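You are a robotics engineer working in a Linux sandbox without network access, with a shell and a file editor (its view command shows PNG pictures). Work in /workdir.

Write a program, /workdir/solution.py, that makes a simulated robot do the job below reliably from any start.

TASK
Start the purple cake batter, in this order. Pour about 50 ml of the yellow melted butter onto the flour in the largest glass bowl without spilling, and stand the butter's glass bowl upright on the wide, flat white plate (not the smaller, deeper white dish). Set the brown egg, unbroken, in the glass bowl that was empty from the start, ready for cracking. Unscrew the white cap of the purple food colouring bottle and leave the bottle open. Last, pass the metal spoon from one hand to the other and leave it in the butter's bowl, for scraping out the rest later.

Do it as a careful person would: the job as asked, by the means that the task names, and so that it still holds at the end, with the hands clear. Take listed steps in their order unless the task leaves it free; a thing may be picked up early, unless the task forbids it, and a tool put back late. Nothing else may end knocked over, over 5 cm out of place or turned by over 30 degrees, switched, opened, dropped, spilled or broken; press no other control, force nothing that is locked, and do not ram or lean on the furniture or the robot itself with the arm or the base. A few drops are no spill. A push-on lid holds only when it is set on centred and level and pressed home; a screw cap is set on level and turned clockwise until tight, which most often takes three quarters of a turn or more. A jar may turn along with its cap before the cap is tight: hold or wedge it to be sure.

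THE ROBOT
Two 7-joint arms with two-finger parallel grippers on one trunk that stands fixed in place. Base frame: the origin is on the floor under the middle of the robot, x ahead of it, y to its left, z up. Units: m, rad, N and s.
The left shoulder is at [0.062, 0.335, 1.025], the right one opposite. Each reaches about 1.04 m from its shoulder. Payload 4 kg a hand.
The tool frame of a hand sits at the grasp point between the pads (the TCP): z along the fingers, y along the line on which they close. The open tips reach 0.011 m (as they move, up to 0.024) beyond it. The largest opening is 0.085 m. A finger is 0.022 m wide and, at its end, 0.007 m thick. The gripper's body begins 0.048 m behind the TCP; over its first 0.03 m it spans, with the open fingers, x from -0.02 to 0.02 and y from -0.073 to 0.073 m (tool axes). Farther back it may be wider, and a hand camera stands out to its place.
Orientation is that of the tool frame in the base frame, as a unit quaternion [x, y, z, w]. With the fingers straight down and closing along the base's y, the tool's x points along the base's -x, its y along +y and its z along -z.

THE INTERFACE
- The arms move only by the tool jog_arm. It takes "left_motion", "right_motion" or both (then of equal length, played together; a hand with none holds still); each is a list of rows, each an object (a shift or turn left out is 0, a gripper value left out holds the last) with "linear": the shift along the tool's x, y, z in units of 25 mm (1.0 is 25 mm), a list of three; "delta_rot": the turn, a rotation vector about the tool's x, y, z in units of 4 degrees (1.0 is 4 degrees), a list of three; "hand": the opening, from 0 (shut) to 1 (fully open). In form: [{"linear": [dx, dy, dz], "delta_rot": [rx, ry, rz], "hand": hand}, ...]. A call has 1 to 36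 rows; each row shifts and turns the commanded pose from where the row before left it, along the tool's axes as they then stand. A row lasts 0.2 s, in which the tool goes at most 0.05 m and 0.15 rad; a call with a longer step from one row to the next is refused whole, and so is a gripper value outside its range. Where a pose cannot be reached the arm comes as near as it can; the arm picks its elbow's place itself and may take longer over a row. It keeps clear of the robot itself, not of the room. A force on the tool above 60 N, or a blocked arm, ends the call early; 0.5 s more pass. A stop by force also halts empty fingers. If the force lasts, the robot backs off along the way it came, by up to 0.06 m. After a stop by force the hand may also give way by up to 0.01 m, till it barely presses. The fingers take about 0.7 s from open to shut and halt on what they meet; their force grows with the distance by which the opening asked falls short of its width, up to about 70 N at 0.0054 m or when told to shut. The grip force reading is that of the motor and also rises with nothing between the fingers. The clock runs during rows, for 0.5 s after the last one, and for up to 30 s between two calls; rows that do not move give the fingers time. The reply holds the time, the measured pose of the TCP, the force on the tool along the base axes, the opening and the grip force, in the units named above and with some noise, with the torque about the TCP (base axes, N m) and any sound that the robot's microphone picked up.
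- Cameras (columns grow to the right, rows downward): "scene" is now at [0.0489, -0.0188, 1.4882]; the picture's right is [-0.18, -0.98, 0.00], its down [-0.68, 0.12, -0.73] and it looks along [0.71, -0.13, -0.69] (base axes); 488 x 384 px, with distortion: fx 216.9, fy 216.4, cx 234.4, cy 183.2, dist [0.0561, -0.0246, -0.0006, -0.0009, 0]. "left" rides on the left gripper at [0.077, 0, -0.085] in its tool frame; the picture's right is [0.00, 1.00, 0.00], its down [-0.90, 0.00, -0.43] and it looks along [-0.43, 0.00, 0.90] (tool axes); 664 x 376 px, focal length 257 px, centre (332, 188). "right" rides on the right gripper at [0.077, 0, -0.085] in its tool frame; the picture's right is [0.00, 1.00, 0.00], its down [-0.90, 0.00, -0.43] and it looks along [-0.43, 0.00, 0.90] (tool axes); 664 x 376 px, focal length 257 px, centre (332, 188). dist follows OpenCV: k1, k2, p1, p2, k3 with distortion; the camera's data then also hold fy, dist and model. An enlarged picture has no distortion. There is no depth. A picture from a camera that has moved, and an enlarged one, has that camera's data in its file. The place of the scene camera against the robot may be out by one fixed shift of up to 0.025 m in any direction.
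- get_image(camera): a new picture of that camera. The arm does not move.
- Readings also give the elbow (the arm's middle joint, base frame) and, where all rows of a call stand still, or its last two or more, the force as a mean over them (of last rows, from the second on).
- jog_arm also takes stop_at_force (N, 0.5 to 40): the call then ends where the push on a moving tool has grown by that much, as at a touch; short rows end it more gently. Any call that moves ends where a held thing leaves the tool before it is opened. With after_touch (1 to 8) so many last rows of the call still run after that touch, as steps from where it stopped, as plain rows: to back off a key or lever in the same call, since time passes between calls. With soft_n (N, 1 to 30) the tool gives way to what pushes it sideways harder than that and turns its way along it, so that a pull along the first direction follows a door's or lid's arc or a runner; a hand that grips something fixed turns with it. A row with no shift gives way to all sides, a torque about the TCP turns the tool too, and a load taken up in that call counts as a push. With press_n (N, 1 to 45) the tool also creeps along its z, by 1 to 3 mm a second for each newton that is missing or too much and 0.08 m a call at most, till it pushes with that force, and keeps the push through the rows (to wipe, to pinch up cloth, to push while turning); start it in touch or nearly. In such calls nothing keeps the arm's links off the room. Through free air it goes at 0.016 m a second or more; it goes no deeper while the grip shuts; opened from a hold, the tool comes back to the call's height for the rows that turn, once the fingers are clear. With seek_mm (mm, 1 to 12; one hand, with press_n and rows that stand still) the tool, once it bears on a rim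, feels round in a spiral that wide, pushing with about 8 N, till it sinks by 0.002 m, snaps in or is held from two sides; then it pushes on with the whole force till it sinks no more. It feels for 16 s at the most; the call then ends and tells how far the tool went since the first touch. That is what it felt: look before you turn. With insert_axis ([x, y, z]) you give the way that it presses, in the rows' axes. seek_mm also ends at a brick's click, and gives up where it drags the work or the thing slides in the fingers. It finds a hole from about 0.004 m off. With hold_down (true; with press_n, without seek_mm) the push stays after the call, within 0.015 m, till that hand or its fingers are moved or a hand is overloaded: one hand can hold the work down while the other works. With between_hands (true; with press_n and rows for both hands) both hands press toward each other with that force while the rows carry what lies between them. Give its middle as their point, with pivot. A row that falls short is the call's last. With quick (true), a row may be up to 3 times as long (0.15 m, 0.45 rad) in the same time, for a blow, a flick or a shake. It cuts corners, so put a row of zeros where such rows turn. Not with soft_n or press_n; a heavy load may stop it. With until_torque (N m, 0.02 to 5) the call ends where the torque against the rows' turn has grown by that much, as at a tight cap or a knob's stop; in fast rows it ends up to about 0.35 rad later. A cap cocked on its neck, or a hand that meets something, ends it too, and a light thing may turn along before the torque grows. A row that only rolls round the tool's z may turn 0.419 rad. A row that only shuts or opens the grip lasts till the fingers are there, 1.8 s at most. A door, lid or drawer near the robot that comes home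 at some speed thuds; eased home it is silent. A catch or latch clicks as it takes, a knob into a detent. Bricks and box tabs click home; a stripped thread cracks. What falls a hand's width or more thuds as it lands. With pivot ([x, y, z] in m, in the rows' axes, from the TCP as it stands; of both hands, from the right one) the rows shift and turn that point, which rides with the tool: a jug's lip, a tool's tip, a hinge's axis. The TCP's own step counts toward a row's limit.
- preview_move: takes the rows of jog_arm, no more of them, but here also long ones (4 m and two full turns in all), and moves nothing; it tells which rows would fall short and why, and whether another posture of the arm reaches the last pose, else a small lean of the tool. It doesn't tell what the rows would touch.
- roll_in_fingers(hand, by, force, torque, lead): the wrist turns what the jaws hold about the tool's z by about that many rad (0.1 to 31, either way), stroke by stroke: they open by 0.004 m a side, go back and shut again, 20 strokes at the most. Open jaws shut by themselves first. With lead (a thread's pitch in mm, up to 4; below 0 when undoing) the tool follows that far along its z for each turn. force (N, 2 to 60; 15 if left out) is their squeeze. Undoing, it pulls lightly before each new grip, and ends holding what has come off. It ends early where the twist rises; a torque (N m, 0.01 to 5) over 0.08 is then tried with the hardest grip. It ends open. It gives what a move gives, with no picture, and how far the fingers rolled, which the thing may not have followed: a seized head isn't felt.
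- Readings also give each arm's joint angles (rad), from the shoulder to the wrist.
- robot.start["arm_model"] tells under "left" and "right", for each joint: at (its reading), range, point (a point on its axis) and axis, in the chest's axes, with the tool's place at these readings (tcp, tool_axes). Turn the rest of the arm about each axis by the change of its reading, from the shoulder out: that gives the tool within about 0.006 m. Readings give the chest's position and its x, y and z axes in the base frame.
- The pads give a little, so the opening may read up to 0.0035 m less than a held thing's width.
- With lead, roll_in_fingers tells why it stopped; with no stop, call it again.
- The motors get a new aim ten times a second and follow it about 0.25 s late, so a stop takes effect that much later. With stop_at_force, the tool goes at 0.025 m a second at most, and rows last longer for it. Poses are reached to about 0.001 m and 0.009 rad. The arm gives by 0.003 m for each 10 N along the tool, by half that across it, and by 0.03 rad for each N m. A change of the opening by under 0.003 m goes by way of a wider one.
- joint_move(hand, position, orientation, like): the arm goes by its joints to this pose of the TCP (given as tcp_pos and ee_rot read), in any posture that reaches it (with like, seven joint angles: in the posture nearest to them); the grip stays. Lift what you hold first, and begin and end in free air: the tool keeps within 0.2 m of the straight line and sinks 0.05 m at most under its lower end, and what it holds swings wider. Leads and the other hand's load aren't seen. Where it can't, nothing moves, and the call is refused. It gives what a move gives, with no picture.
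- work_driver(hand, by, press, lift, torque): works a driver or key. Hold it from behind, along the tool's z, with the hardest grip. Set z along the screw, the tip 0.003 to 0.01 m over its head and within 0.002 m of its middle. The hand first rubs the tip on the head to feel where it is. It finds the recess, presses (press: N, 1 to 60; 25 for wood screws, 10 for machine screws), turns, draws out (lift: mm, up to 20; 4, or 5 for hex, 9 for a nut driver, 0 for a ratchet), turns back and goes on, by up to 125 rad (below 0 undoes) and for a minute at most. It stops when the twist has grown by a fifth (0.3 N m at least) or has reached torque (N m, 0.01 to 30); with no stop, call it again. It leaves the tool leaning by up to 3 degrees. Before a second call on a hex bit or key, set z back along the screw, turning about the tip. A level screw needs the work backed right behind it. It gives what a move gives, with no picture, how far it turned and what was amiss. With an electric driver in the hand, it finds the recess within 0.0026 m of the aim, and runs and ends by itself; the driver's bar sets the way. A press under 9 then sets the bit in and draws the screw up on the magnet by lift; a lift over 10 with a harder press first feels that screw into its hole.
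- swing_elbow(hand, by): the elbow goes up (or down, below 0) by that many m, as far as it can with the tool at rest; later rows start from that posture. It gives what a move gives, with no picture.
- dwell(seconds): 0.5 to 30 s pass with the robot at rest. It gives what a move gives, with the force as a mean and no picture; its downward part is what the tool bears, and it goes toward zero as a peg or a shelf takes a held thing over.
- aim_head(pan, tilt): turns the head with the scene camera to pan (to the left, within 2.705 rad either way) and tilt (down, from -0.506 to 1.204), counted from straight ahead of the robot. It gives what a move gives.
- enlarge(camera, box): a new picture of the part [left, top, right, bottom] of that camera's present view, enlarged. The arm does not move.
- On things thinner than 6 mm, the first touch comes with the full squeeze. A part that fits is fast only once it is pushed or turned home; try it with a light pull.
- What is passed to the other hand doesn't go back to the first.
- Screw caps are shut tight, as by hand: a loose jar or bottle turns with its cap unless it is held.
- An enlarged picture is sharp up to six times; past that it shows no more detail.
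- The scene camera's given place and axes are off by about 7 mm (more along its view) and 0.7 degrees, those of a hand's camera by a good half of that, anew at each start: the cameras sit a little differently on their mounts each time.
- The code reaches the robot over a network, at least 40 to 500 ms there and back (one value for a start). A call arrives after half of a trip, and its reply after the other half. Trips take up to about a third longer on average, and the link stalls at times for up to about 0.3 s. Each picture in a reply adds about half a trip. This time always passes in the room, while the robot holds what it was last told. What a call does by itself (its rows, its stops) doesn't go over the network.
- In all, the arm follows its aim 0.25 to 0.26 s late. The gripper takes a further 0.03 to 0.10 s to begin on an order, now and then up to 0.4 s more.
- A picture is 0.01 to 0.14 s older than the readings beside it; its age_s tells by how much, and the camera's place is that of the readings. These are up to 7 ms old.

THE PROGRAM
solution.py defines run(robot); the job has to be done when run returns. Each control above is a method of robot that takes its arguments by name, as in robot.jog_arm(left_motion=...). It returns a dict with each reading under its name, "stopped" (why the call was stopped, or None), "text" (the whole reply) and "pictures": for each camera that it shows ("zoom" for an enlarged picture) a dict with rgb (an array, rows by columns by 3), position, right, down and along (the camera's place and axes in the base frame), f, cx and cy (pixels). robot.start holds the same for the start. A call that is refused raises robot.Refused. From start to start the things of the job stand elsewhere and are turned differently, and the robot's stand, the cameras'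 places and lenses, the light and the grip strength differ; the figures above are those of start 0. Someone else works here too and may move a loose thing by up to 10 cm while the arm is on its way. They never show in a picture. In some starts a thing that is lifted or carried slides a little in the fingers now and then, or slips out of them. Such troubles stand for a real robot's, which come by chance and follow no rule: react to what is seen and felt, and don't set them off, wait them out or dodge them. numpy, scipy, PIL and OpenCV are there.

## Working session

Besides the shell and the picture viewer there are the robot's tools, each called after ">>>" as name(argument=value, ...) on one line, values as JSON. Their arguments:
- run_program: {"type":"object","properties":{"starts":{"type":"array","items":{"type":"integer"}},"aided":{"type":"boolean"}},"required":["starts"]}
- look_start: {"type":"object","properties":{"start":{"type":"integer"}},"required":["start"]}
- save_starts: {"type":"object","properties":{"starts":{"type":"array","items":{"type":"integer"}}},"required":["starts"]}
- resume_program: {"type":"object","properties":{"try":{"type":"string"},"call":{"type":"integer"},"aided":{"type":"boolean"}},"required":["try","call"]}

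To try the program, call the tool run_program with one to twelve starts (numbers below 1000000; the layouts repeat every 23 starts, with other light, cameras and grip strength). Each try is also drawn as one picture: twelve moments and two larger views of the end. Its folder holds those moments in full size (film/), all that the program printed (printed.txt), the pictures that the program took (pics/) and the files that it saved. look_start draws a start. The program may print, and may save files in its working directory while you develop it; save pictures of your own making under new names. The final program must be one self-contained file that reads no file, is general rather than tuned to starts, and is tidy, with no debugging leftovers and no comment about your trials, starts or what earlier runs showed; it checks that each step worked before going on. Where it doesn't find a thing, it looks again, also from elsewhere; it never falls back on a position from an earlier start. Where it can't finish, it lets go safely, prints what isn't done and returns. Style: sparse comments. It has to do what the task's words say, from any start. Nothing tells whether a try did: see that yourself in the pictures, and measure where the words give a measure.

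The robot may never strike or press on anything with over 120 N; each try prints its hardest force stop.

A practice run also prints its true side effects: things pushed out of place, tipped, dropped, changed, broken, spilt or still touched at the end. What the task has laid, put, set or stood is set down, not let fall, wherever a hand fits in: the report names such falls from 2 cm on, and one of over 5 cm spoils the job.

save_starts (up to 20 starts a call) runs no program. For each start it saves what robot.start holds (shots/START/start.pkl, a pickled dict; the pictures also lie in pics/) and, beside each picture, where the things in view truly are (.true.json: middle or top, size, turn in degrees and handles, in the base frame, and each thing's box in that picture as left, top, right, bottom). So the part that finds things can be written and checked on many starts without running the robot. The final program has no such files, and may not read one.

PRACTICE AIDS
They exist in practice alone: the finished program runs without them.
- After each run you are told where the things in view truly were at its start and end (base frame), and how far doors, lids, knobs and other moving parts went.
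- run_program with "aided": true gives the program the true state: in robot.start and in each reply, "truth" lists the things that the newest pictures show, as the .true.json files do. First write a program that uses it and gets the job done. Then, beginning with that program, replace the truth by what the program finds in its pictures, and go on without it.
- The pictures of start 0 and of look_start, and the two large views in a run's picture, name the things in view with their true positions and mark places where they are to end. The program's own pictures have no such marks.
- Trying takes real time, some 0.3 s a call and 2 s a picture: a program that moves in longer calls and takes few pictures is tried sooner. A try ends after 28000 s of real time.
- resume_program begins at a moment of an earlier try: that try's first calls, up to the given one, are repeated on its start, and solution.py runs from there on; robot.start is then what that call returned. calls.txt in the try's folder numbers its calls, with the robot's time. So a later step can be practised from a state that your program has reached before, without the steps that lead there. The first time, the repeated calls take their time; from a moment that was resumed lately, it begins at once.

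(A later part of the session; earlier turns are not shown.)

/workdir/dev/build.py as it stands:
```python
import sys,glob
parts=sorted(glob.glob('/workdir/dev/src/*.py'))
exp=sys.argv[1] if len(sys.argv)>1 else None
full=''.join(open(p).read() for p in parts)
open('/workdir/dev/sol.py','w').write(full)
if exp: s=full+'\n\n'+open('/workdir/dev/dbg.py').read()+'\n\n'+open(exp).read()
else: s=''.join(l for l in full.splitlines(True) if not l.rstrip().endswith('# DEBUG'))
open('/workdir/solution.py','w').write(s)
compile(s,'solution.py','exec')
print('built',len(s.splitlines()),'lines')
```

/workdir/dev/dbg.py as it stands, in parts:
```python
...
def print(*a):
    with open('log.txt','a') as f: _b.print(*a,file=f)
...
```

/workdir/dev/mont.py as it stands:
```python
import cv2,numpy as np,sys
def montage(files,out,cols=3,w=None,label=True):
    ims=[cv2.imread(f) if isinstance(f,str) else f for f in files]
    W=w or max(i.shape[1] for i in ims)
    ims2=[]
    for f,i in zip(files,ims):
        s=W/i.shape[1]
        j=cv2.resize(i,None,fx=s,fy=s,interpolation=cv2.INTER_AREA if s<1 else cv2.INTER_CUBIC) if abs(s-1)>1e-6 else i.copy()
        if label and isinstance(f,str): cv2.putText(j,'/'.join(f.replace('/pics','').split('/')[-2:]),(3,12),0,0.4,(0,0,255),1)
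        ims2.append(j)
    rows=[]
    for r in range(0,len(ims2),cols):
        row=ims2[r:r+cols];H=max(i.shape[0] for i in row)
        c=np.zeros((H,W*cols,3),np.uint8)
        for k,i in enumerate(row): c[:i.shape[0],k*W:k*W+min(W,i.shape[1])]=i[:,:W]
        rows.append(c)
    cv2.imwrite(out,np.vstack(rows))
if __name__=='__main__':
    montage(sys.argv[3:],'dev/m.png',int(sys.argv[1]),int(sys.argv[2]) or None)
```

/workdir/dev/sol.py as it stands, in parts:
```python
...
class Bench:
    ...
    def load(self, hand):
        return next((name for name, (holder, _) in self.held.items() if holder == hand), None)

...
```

View /workdir/dev/m.png

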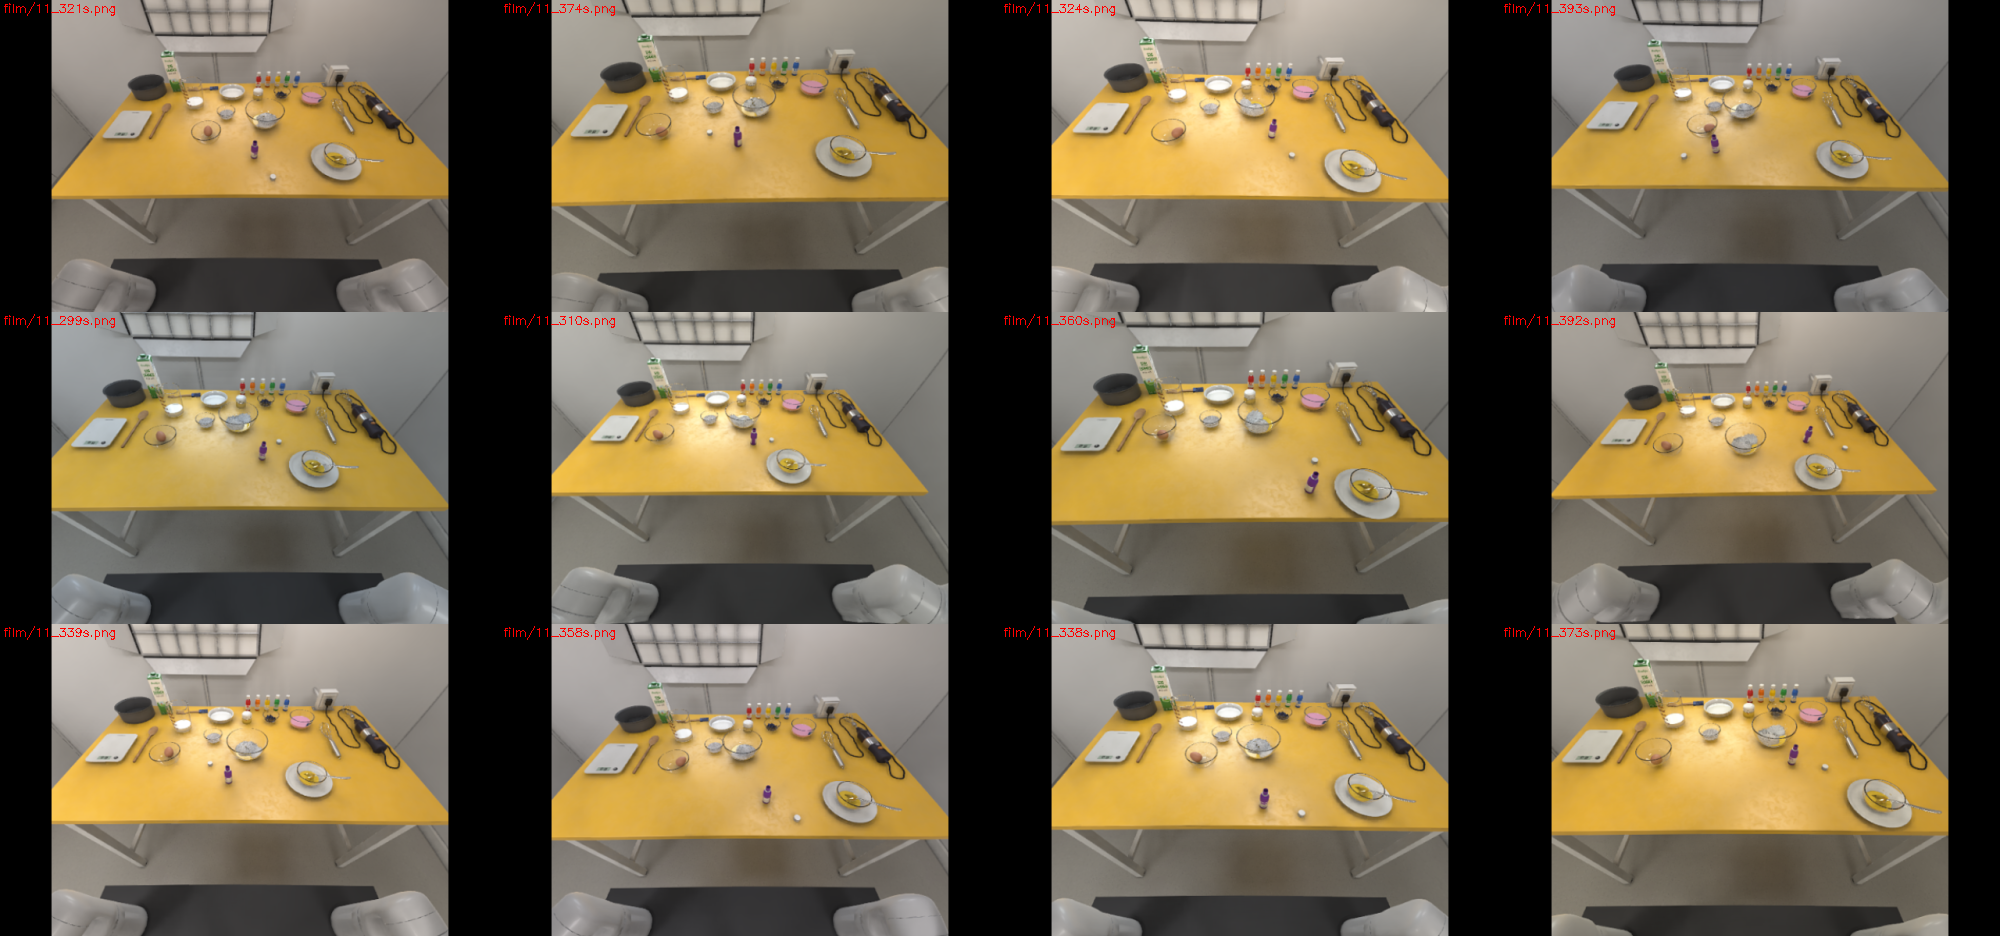

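```bash
cd /workdir; A=runs/030_start34513/pics; B=runs/030_start34518/pics; python3 dev/mont.py 4 500 $A/173_left.png $A/181_zoom.png $A/188_left.png $A/198_zoom.png $B/177_left.png $B/180_left.png $B/181_zoom.png $B/187_zoom.png $B/188_left.png $B/196_left.png $B/204_zoom.png $B/211_left.png; cp dev/m.png dev/m1.png; C=runs/030_start34522/pics; python3 dev/mont.py 4 500 $C/047_right.png $C/054_zoom.png $C/057_right.png $C/067_right.png $C/070_right.png $C/071_zoom.png $C/087_right.png $C/088_zoom.png; cp dev/m.png dev/m2.png; sed -n 136,175p runs/030_start34513/calls.txt | tr '\n' ';'; echo; sed -n 138,180p runs/030_start34518/calls.txt | tr '\n' ';'; echo;  sed -n 34,50p runs/030_start34522/calls.txt | tr '\n' ';'
```

```text
136 263.7 s enlarge;137 268.8 s jog_arm;138 269.7 s jog_arm;139 269.9 s get_image;140 271.9 s jog_arm;141 272.0 s get_image;142 273.2 s jog_arm;143 276.3 s jog_arm;144 276.5 s get_image;145 278.1 s jog_arm;146 280.2 s jog_arm;147 281.6 s jog_arm;148 283.5 s jog_arm;149 284.6 s jog_arm;150 285.7 s jog_arm;151 285.9 s enlarge;152 287.2 s jog_arm;153 287.4 s get_image;154 289.4 s jog_arm;155 289.6 s get_image;156 290.8 s jog_arm;157 294.1 s jog_arm;158 294.3 s get_image;159 295.9 s jog_arm;160 297.6 s jog_arm;161 298.9 s jog_arm;162 301.8 s jog_arm;163 302.9 s jog_arm;164 304.8 s jog_arm;165 305.9 s jog_arm;166 307.1 s jog_arm;167 307.3 s enlarge;168 309.4 s jog_arm;169 309.6 s get_image;170 311.6 s jog_arm;171 311.9 s get_image;172 313.0 s jog_arm;173 316.4 s jog_arm;174 316.6 s get_image;175 318.3 s jog_arm;
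138 263.2 s jog_arm;139 263.3 s enlarge;140 263.6 s enlarge;141 265.0 s jog_arm;142 265.2 s enlarge;143 270.0 s jog_arm;144 270.1 s get_image;145 272.0 s jog_arm;146 272.2 s get_image;147 273.3 s jog_arm;148 276.4 s jog_arm;149 276.6 s get_image;150 276.9 s enlarge;151 278.4 s jog_arm;152 279.6 s jog_arm;153 281.5 s jog_arm;154 282.6 s jog_arm;155 283.7 s jog_arm;156 283.9 s enlarge;157 284.3 s get_image;158 286.2 s jog_arm;159 286.4 s get_image;160 288.3 s jog_arm;161 288.4 s get_image;162 289.6 s jog_arm;163 292.9 s jog_arm;164 293.1 s get_image;165 294.8 s jog_arm;166 296.9 s jog_arm;167 298.0 s jog_arm;168 299.8 s jog_arm;169 300.9 s jog_arm;170 302.0 s jog_arm;171 302.1 s enlarge;172 303.3 s jog_arm;173 303.4 s get_image;174 305.3 s jog_arm;175 305.5 s get_image;176 306.7 s jog_arm;177 309.8 s jog_arm;178 309.9 s get_image;179 311.6 s jog_arm;180 313.3 s jog_arm;
34 82.1 s get_image;35 83.9 s jog_arm;36 84.1 s get_image;37 86.2 s jog_arm;38 86.4 s get_image;39 87.8 s jog_arm;40 88.7 s jog_arm;41 89.7 s jog_arm;42 91.6 s jog_arm;43 93.5 s jog_arm;44 93.6 s enlarge;45 95.5 s jog_arm;46 95.7 s get_image;47 97.8 s jog_arm;48 97.9 s get_image;49 99.0 s jog_arm;50 102.2 s jog_arm;
```

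View /workdir/dev/m1.png

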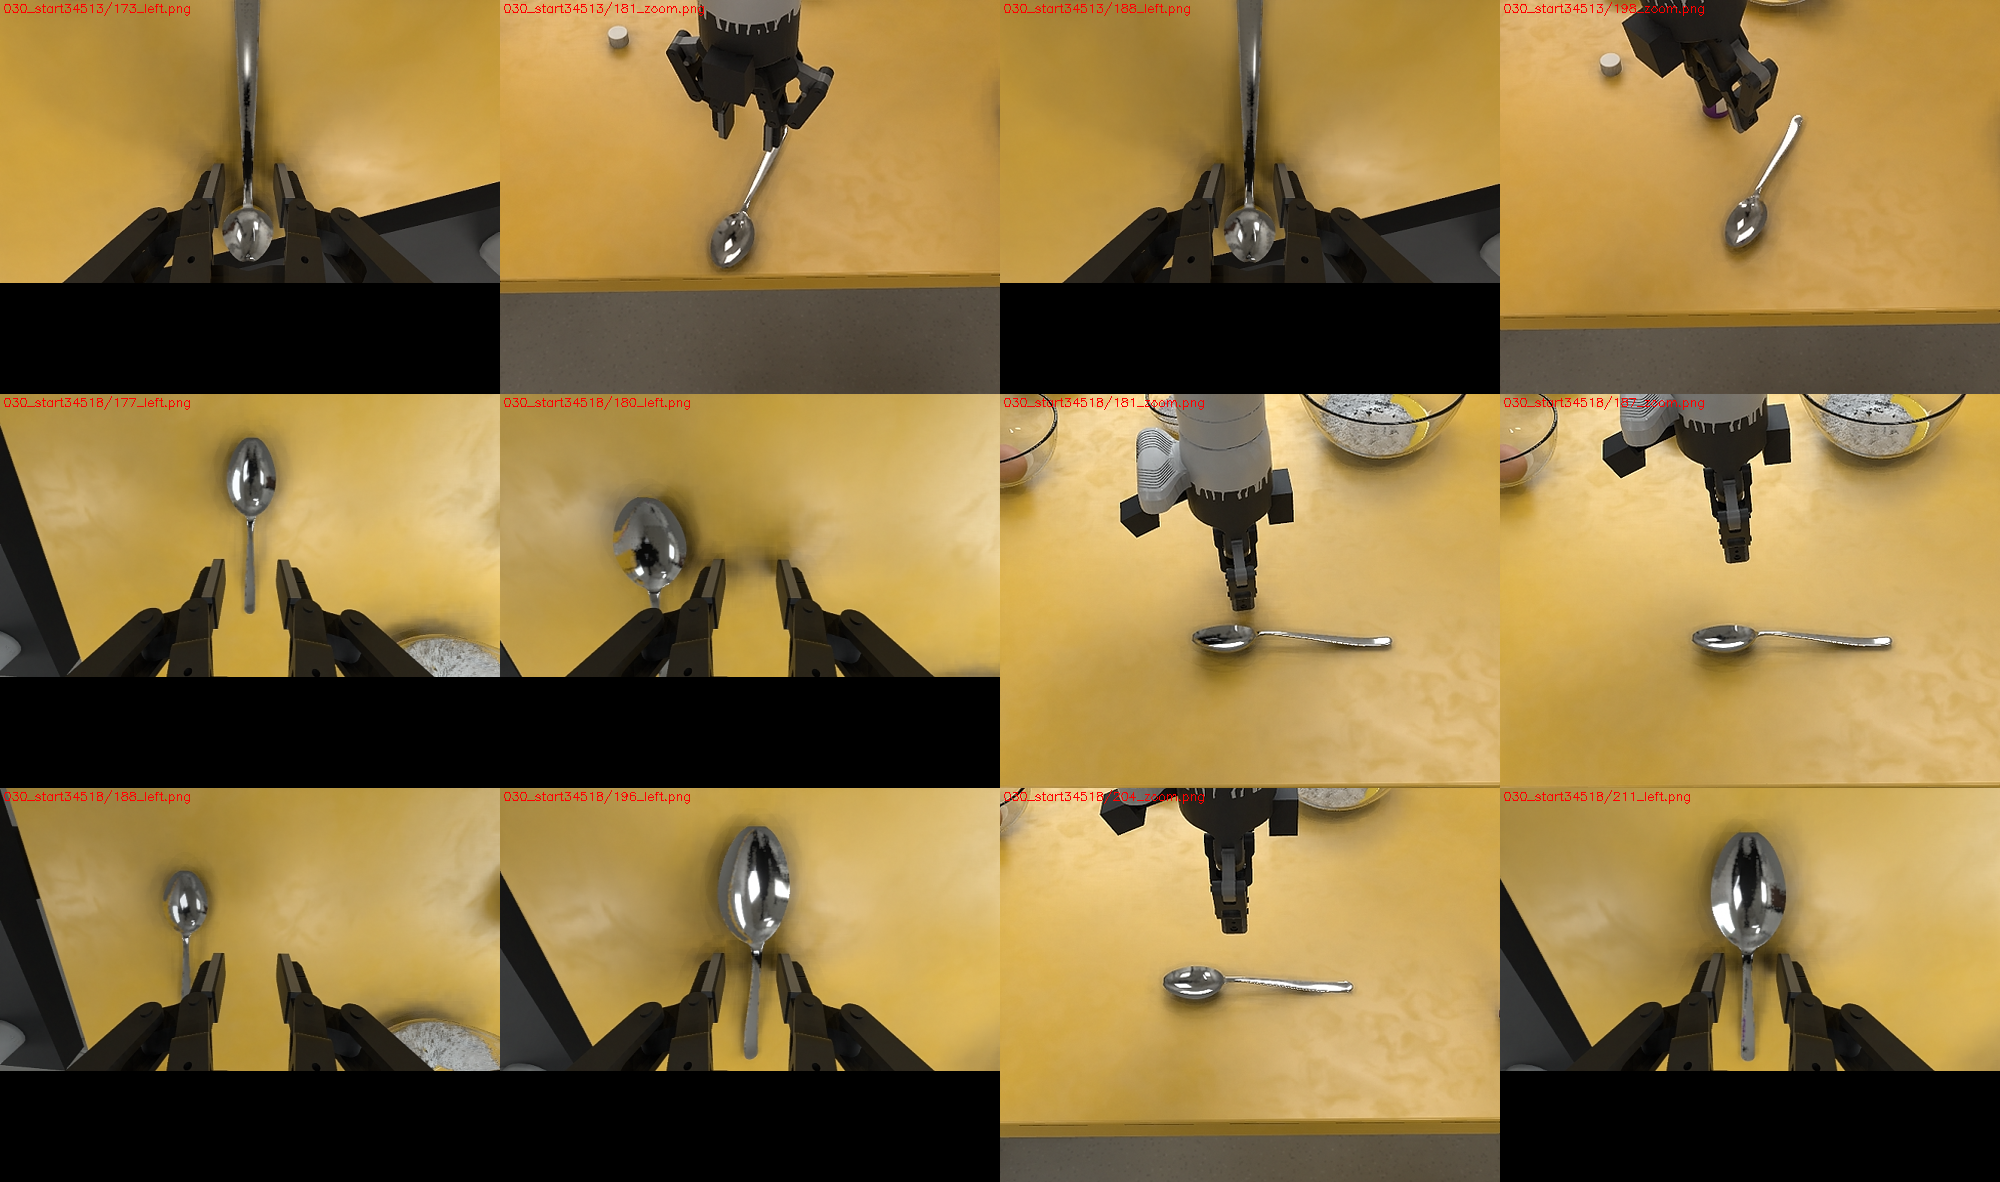

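View /workdir/dev/m2.png

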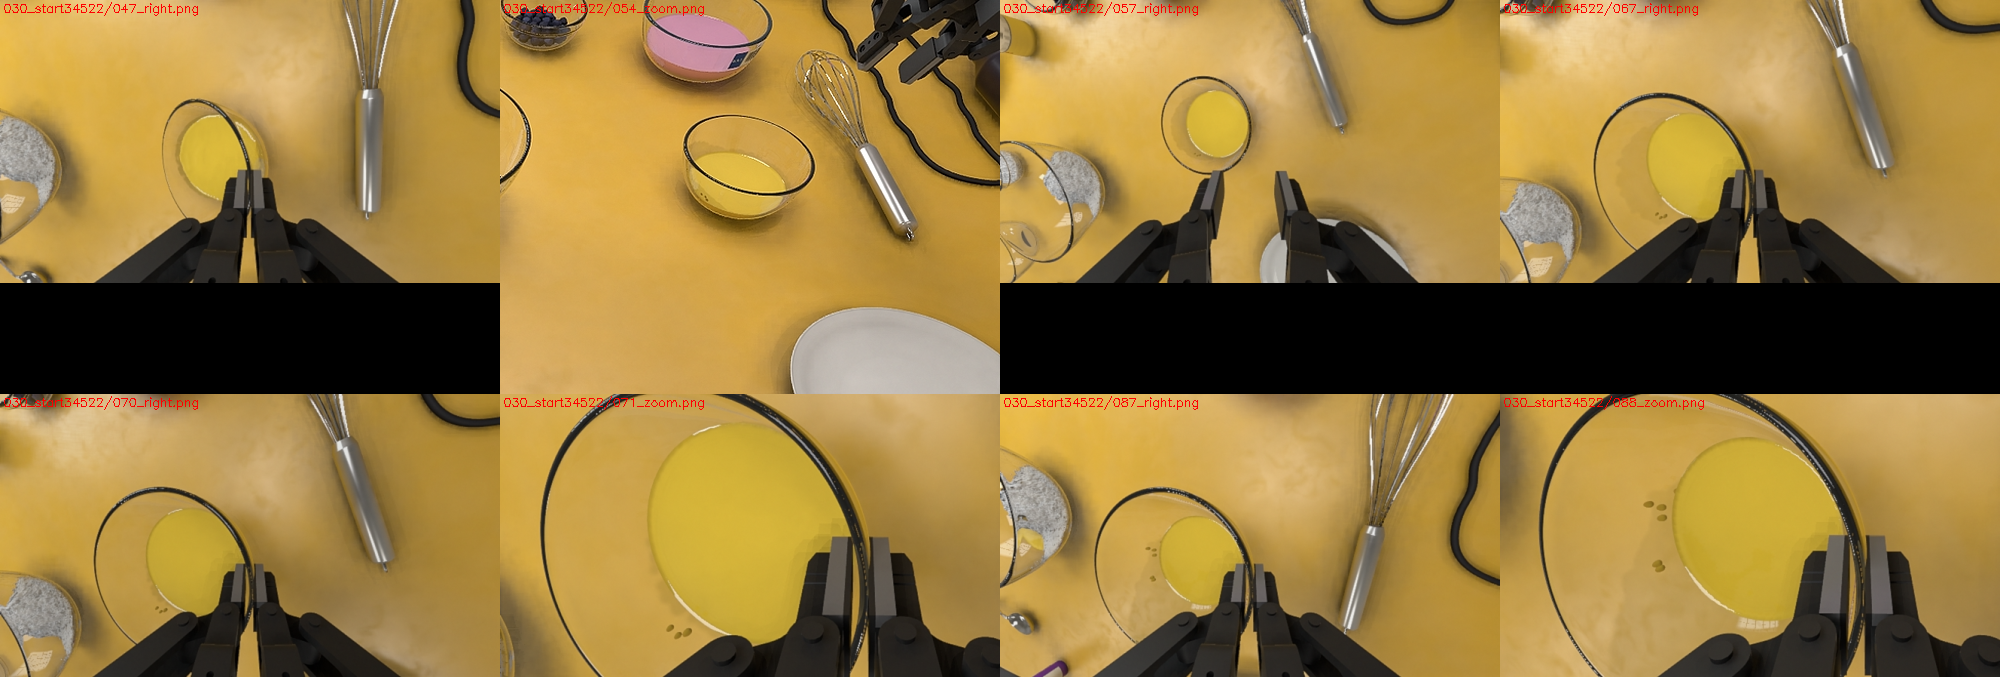

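```bash
cd /workdir; C=runs/030_start34522/pics; python3 dev/mont.py 3 664 $C/039_right.png $C/042_right.png $C/045_right.png $C/047_right.png $C/065_right.png $C/067_right.png; sed -n 26,44p runs/030_start34522/calls.txt | tr '\n' ';'; for n in 042 045 047 065 067; do python3 -c "
import json;d=json.load(open('$C/${n}_right.json'));print('$n',{k:d[k] for k in d if k in('position','along','right','age_s','time_s')})"; done
```

```text
26 71.6 s jog_arm;27 71.8 s enlarge;28 75.2 s jog_arm;29 75.3 s get_image;30 77.4 s jog_arm;31 77.5 s get_image;32 78.7 s jog_arm;33 81.9 s jog_arm;34 82.1 s get_image;35 83.9 s jog_arm;36 84.1 s get_image;37 86.2 s jog_arm;38 86.4 s get_image;39 87.8 s jog_arm;40 88.7 s jog_arm;41 89.7 s jog_arm;42 91.6 s jog_arm;43 93.5 s jog_arm;44 93.6 s enlarge;042 {'position': [0.7861, -0.4801, 1.007], 'right': [-0.0771, -0.9661, -0.2462], 'along': [-0.1612, 0.2558, -0.9532], 'age_s': 0.022}
045 {'position': [0.7863, -0.4805, 1.0075], 'right': [-0.0788, -0.965, -0.2502], 'along': [-0.1567, 0.2599, -0.9529], 'age_s': 0.016}
047 {'position': [0.7863, -0.4804, 1.0566], 'right': [-0.0789, -0.9656, -0.2477], 'along': [-0.1593, 0.2576, -0.9531], 'age_s': 0.014}
065 {'position': [0.7615, -0.4866, 1.0071], 'right': [-0.3594, -0.9, -0.2468], 'along': [-0.0736, 0.2909, -0.9539], 'age_s': 0.018}
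067 {'position': [0.7626, -0.4868, 1.0562], 'right': [-0.3611, -0.9013, -0.2391], 'along': [-0.0793, 0.2852, -0.9552], 'age_s': 0.046}
```

View /workdir/dev/m.png

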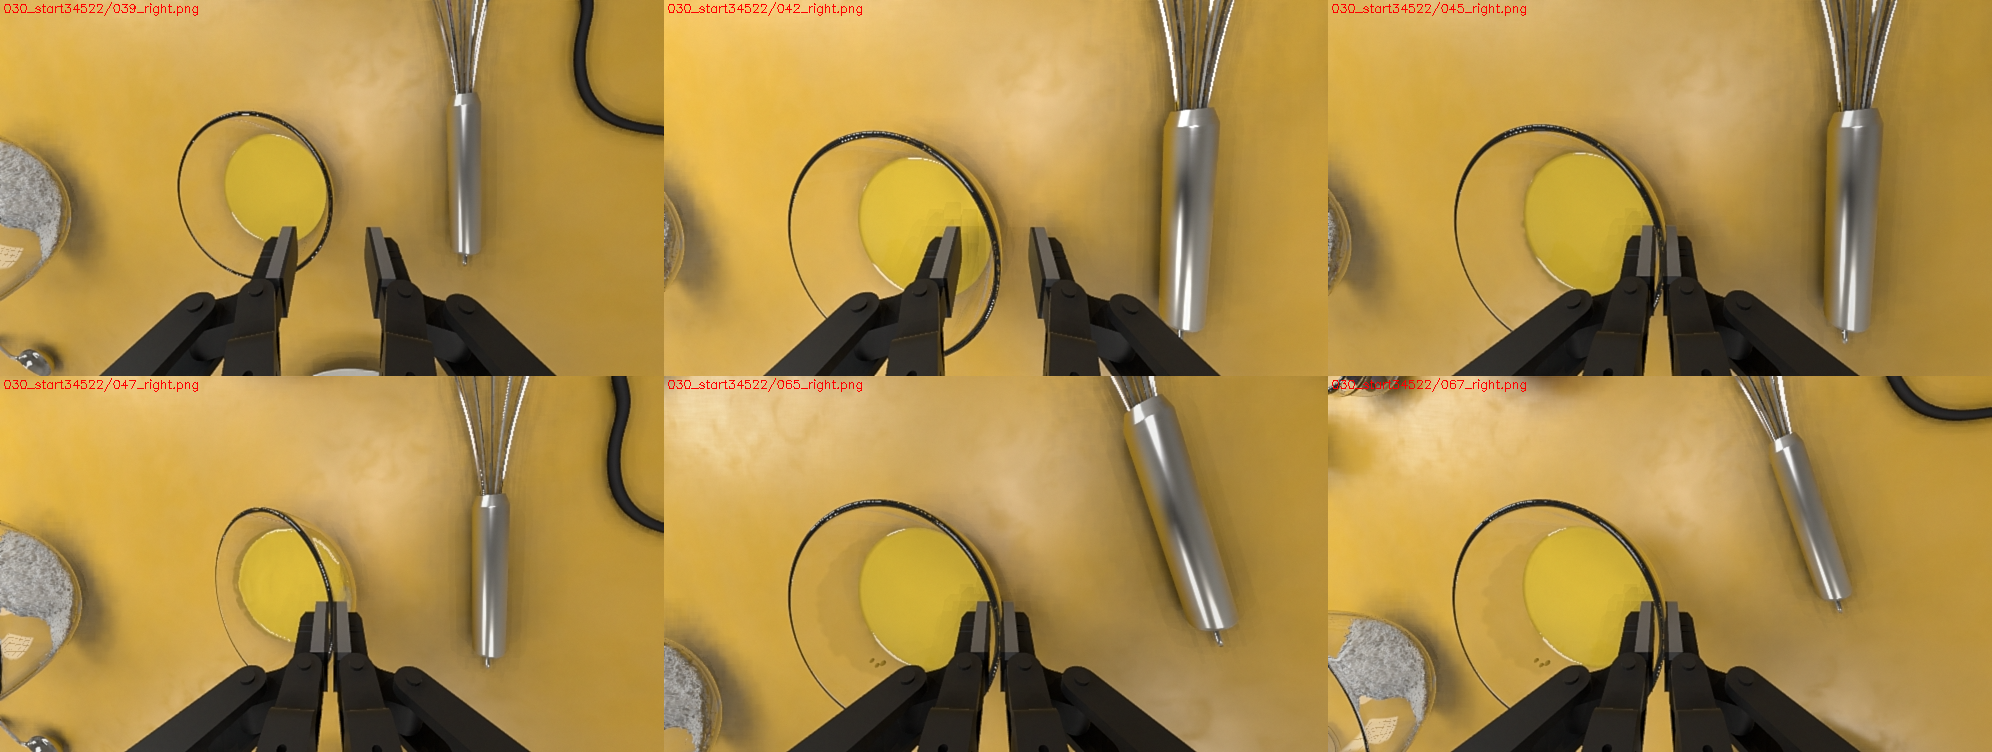

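```bash
cd /workdir/dev; cat e0.py; cat sumup.sh; grep -n "DEBUG" src/*.py | cut -c1-220; python3 build.py e0.py
```

```text
for d in "$@"; do echo "${d#runs/}: $(grep -E '^(FIRST|BUTTER)' $d/log.txt | awk '{printf "%.0f ",$2}') | $(grep -E '^TOUCH' $d/log.txt | awk '{printf "%.1f ",$3*1000}') | egg $(grep -E 'grip\].* left .*open=0.04[0-3].* gf=[0-9.]+' $d/log.txt | sed -E 's/.*gf=([0-9.]+).*/\1/' | awk '$1>1{printf "%s ",$1}')| $(grep -E '^(Trying|Not done|All done|The |   text)' $d/log.txt | cut -c1-110| tr '\n' ';') | unseen: $(grep -E 'note .* False' $d/log.txt | awk '{printf "%s/%s ",$4,$5}') | big: $(grep -E '^TAKE' $d/log.txt | awk '$5>0.006{printf "%s@%s:%s ",$2,$3,$5}') $(grep -E '^PUT' $d/log.txt | awk '$3>0.01{printf "put %s:%.3f ",$2,$3}')"; done
src/e_bench.py:248:        print("PLAN", hand, len(options), len(rated), round(least, 2), best and ("swing" if best[1] is None else len(best[1])))  # DEBUG
src/f_job.py:102:            print("TAKE", name, distance, seen, round(shift, 4), round(twist, 3))  # DEBUG
src/f_job.py:127:                print("DOUBT", name, place, bench.pose(name).p)  # DEBUG
src/f_job.py:185:            print("PUT", name, shift, twist)  # DEBUG
src/f_job.py:193:            print("TOUCH", touched, rig.pose(hand).p[2] - down.p[2], rig.state["stopped"])  # DEBUG
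src/f_job.py:261:        print("LEANS", np.round(leans, 2)[:, 0])  # DEBUG
src/f_job.py:273:        print("FIRST", self.butter_at_first, np.degrees(angle_between(rig.pose(hand).R[:, 2], -Z)))  # DEBUG
src/f_job.py:305:            print("BUTTER", ml)  # DEBUG
built 1930 lines
```

>>> run_program(starts=[34522,34510,34513], aided=true)

```text
start 34522: the program ran to its end; ended at 323 s after 169 calls; force stops 0; side effects: none; picture: runs/031_start34522/film.png
truly, at the start (base frame, m): glass butter bowl middle [0.742, -0.392, 0.878], turned 121.0 degrees; large glass mixing bowl middle [0.738, -0.071, 0.895], turned -6.0 degrees; side plate middle [0.48, -0.462, 0.86], turned 90.0 degrees; egg middle [0.384, 0.227, 0.878], turned -132.0 degrees; spare glass bowl middle [0.664, 0.179, 0.88], turned 76.0 degrees; food colouring bottle middle [0.433, -0.08, 0.898], turned -84.0 degrees; spoon middle [0.52, 0.069, 0.859], turned -100.0 degrees; bottle cap middle [0.433, -0.08, 0.941], turned -84.0 degrees
truly, at the end (base frame, m): glass butter bowl middle [0.483, -0.464, 0.885], turned 137.0 degrees; large glass mixing bowl middle [0.738, -0.071, 0.895], turned -6.0 degrees; side plate middle [0.48, -0.462, 0.86], turned 90.0 degrees; egg middle [0.634, 0.19, 0.878], turned -100.0 degrees; spare glass bowl middle [0.664, 0.179, 0.88], turned 76.0 degrees; food colouring bottle middle [0.433, -0.08, 0.898], turned -85.0 degrees; spoon middle [0.449, -0.5, 0.907], turned 49.0 degrees
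truly, parts that move: kitchen scale tare button slides from 0 (shut) to 2 (open) mm: -0 at the start, -0 to -0 on the way, -0 at the end; fast button slides from 0 (shut) to 3 (open) mm: -0 at the start, -0 to -0 on the way, -0 at the end; slow button slides from 0 (shut) to 3 (open) mm: -0 at the start, -0 to -0 on the way, -0 at the end; kitchen timer dial turns from 0 (shut) to 355 (open) degrees: 0 at the start, 0 to 0 on the way, 0 at the end

start 34510: the program ran to its end; ended at 344 s after 176 calls; force stops 0; side effects: none; picture: runs/031_start34510/film.png
truly, at the start (base frame, m): glass butter bowl middle [0.774, -0.332, 0.878], turned 90.0 degrees; large glass mixing bowl middle [0.809, -0.143, 0.895], turned 91.0 degrees; side plate middle [0.453, -0.474, 0.86], turned 14.0 degrees; egg middle [0.473, 0.269, 0.878], turned -67.0 degrees; spare glass bowl middle [0.681, 0.363, 0.88], turned -29.0 degrees; food colouring bottle middle [0.656, -0.212, 0.898], turned -144.0 degrees; spoon middle [0.546, 0.013, 0.859], turned 150.0 degrees; bottle cap middle [0.656, -0.212, 0.941], turned -144.0 degrees
truly, at the end (base frame, m): glass butter bowl middle [0.451, -0.475, 0.885], turned 97.0 degrees; large glass mixing bowl middle [0.809, -0.143, 0.895], turned 91.0 degrees; side plate middle [0.453, -0.474, 0.86], turned 14.0 degrees; egg middle [0.655, 0.38, 0.877], turned -98.0 degrees; spare glass bowl middle [0.681, 0.363, 0.88], turned -29.0 degrees; food colouring bottle middle [0.656, -0.214, 0.898], turned -145.0 degrees; spoon middle [0.414, -0.509, 0.908], turned 47.0 degrees
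truly, parts that move: kitchen scale tare button slides from 0 (shut) to 2 (open) mm: -0 at the start, -0 to -0 on the way, -0 at the end; fast button slides from 0 (shut) to 3 (open) mm: -0 at the start, -0 to -0 on the way, -0 at the end; slow button slides from 0 (shut) to 3 (open) mm: -0 at the start, -0 to -0 on the way, -0 at the end; kitchen timer dial turns from 0 (shut) to 355 (open) degrees: 0 at the start, 0 to 0 on the way, 0 at the end

start 34513: the program ran to its end; ended at 336 s after 179 calls; force stops 0; side effects: none; picture: runs/031_start34513/film.png
truly, at the start (base frame, m): glass butter bowl middle [0.793, -0.258, 0.878], turned -97.0 degrees; large glass mixing bowl middle [0.826, -0.041, 0.895], turned -7.0 degrees; side plate middle [0.52, -0.369, 0.86], turned -171.0 degrees; egg middle [0.43, 0.336, 0.878], turned 32.0 degrees; spare glass bowl middle [0.67, 0.386, 0.88], turned 76.0 degrees; food colouring bottle middle [0.601, 0.035, 0.898], turned 58.0 degrees; spoon middle [0.44, 0.001, 0.859], turned 159.0 degrees; bottle cap middle [0.601, 0.035, 0.941], turned 58.0 degrees
truly, at the end (base frame, m): glass butter bowl middle [0.519, -0.371, 0.885], turned -98.0 degrees; large glass mixing bowl middle [0.826, -0.041, 0.895], turned -7.0 degrees; side plate middle [0.52, -0.369, 0.86], turned -171.0 degrees; egg middle [0.701, 0.381, 0.878], turned 79.0 degrees; spare glass bowl middle [0.671, 0.386, 0.88], turned 76.0 degrees; food colouring bottle middle [0.6, 0.035, 0.898], turned 57.0 degrees; spoon middle [0.494, -0.414, 0.907], turned 62.0 degrees
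truly, parts that move: kitchen scale tare button slides from 0 (shut) to 2 (open) mm: -0 at the start, -0 to -0 on the way, -0 at the end; kitchen timer dial turns from 0 (shut) to 355 (open) degrees: 0 at the start, 0 to 0 on the way, 0 at the end; slow button slides from 0 (shut) to 3 (open) mm: -0 at the start, -0 to -0 on the way, -0 at the end; fast button slides from 0 (shut) to 3 (open) mm: -0 at the start, -0 to -0 on the way, -0 at the end
```

```bash
cd /workdir; bash dev/sumup.sh runs/031_*; cat dev/e0.py | head -60; grep -n -m14 -A0 -E "note +butter|FIRST|\[grip" runs/031_start34522/log.txt | cut -c1-230
```

```text
031_start34510: 79 80 32  | -0.5 0.6 -0.4 -2.8  | egg 26.6 | All done.; | unseen: plate/right empty/scene  | big:  
031_start34513: 82 79 30  | -1.2 0.5 -0.4 -3.4  | egg 11.2 | All done.; | unseen: plate/right butter/scene  | big:  
031_start34522: 80 66 28  | -0.6 0.5 -0.5 -1.1  | egg 8.0 23.5 | All done.; | unseen:  | big:  
13:  t=56.7 pic25 note butter scene True at [ 0.741  -0.3921  0.8785] yaw 0 tilt 0.0 ERR [-1.  -0.1  0.5] true [0.742, -0.392, 0.878] yaw 121.0 tilt 0
--
22:  t=71.6 pic27 note butter scene True at [ 0.7414 -0.3924  0.8785] yaw 0 tilt 0.0 ERR [-0.6 -0.4  0.5] true [0.742, -0.392, 0.878] yaw 121.0 tilt 0
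--
24:  t=75.7 pic29 note butter right True at [ 0.7415 -0.3917  0.8785] yaw 0 tilt 0.0 ERR [-0.5  0.3  0.5] true [0.742, -0.392, 0.878] yaw 121.0 tilt 0
--
26:  t=77.9 pic31 note butter right True at [ 0.7414 -0.3916  0.8785] yaw 0 tilt 0.0 ERR [-0.6  0.4  0.5] true [0.742, -0.392, 0.878] yaw 121.0 tilt 0
--
29:  t=82.9 pic34 note butter right True at [ 0.7412 -0.3912  0.8785] yaw 0 tilt 0.0 ERR [-0.8  0.8  0.5] true [0.742, -0.392, 0.878] yaw 121.0 tilt 0
--
31:FIRST 79.90390592149183 20.73298700374167
32:  t=84.8 pic36 note butter right True at [ 0.7454 -0.3923  0.8785] yaw 0 tilt 0.0 ERR [-0.6  0.7 -0.5] true [0.746, -0.393, 0.879] yaw 118.0 tilt 0
33:  t=87.2 pic38 note butter right True at [ 0.7444 -0.3922  0.9268] yaw 0 tilt 0.6 ERR [-0.6  1.8  0.8] true [0.745, -0.394, 0.926] yaw 118.0 tilt 2
--
37:  t=96.0 pic44 note butter right True at [ 0.7905 -0.0298  0.9985] yaw 47 tilt 22.2 ERR [-1.5  0.2  0.5] true [0.792, -0.03, 0.998] yaw 162.0 tilt 23
--
39:  t=109.4 pic50 note butter right True at [ 0.7899 -0.0299  0.9976] yaw 48 tilt 22.7 ERR [-2.1  0.1 -0.4] true [0.792, -0.03, 0.998] yaw 163.0 tilt 23
--
41:  t=115.0 pic52 note butter right True at [ 0.7463 -0.3927  0.9479] yaw 19 tilt 0.8 ERR [-1.7  1.3 -0.1] true [0.748, -0.394, 0.948] yaw 137.0 tilt 0
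--
47:  t=121.7 pic58 note butter right True at [ 0.4796 -0.4636  0.9312] yaw 19 tilt 0.2 ERR [-1.4  0.4  0.2] true [0.481, -0.464, 0.931] yaw 137.0 tilt 1
--
55:  t=130.8 pic66 note butter right True at [ 0.4823 -0.4636  0.8855] yaw 0 tilt 0.0 ERR [-0.7  0.4  0.5] true [0.483, -0.464, 0.885] yaw 137.0 tilt 0
--
143:  t=302.9 pic159 note butter scene True at [ 0.4824 -0.464   0.8855] yaw 0 tilt 0.0 ERR [-0.6  0.   0.5] true [0.483, -0.464, 0.885] yaw 137.0 tilt 0
```

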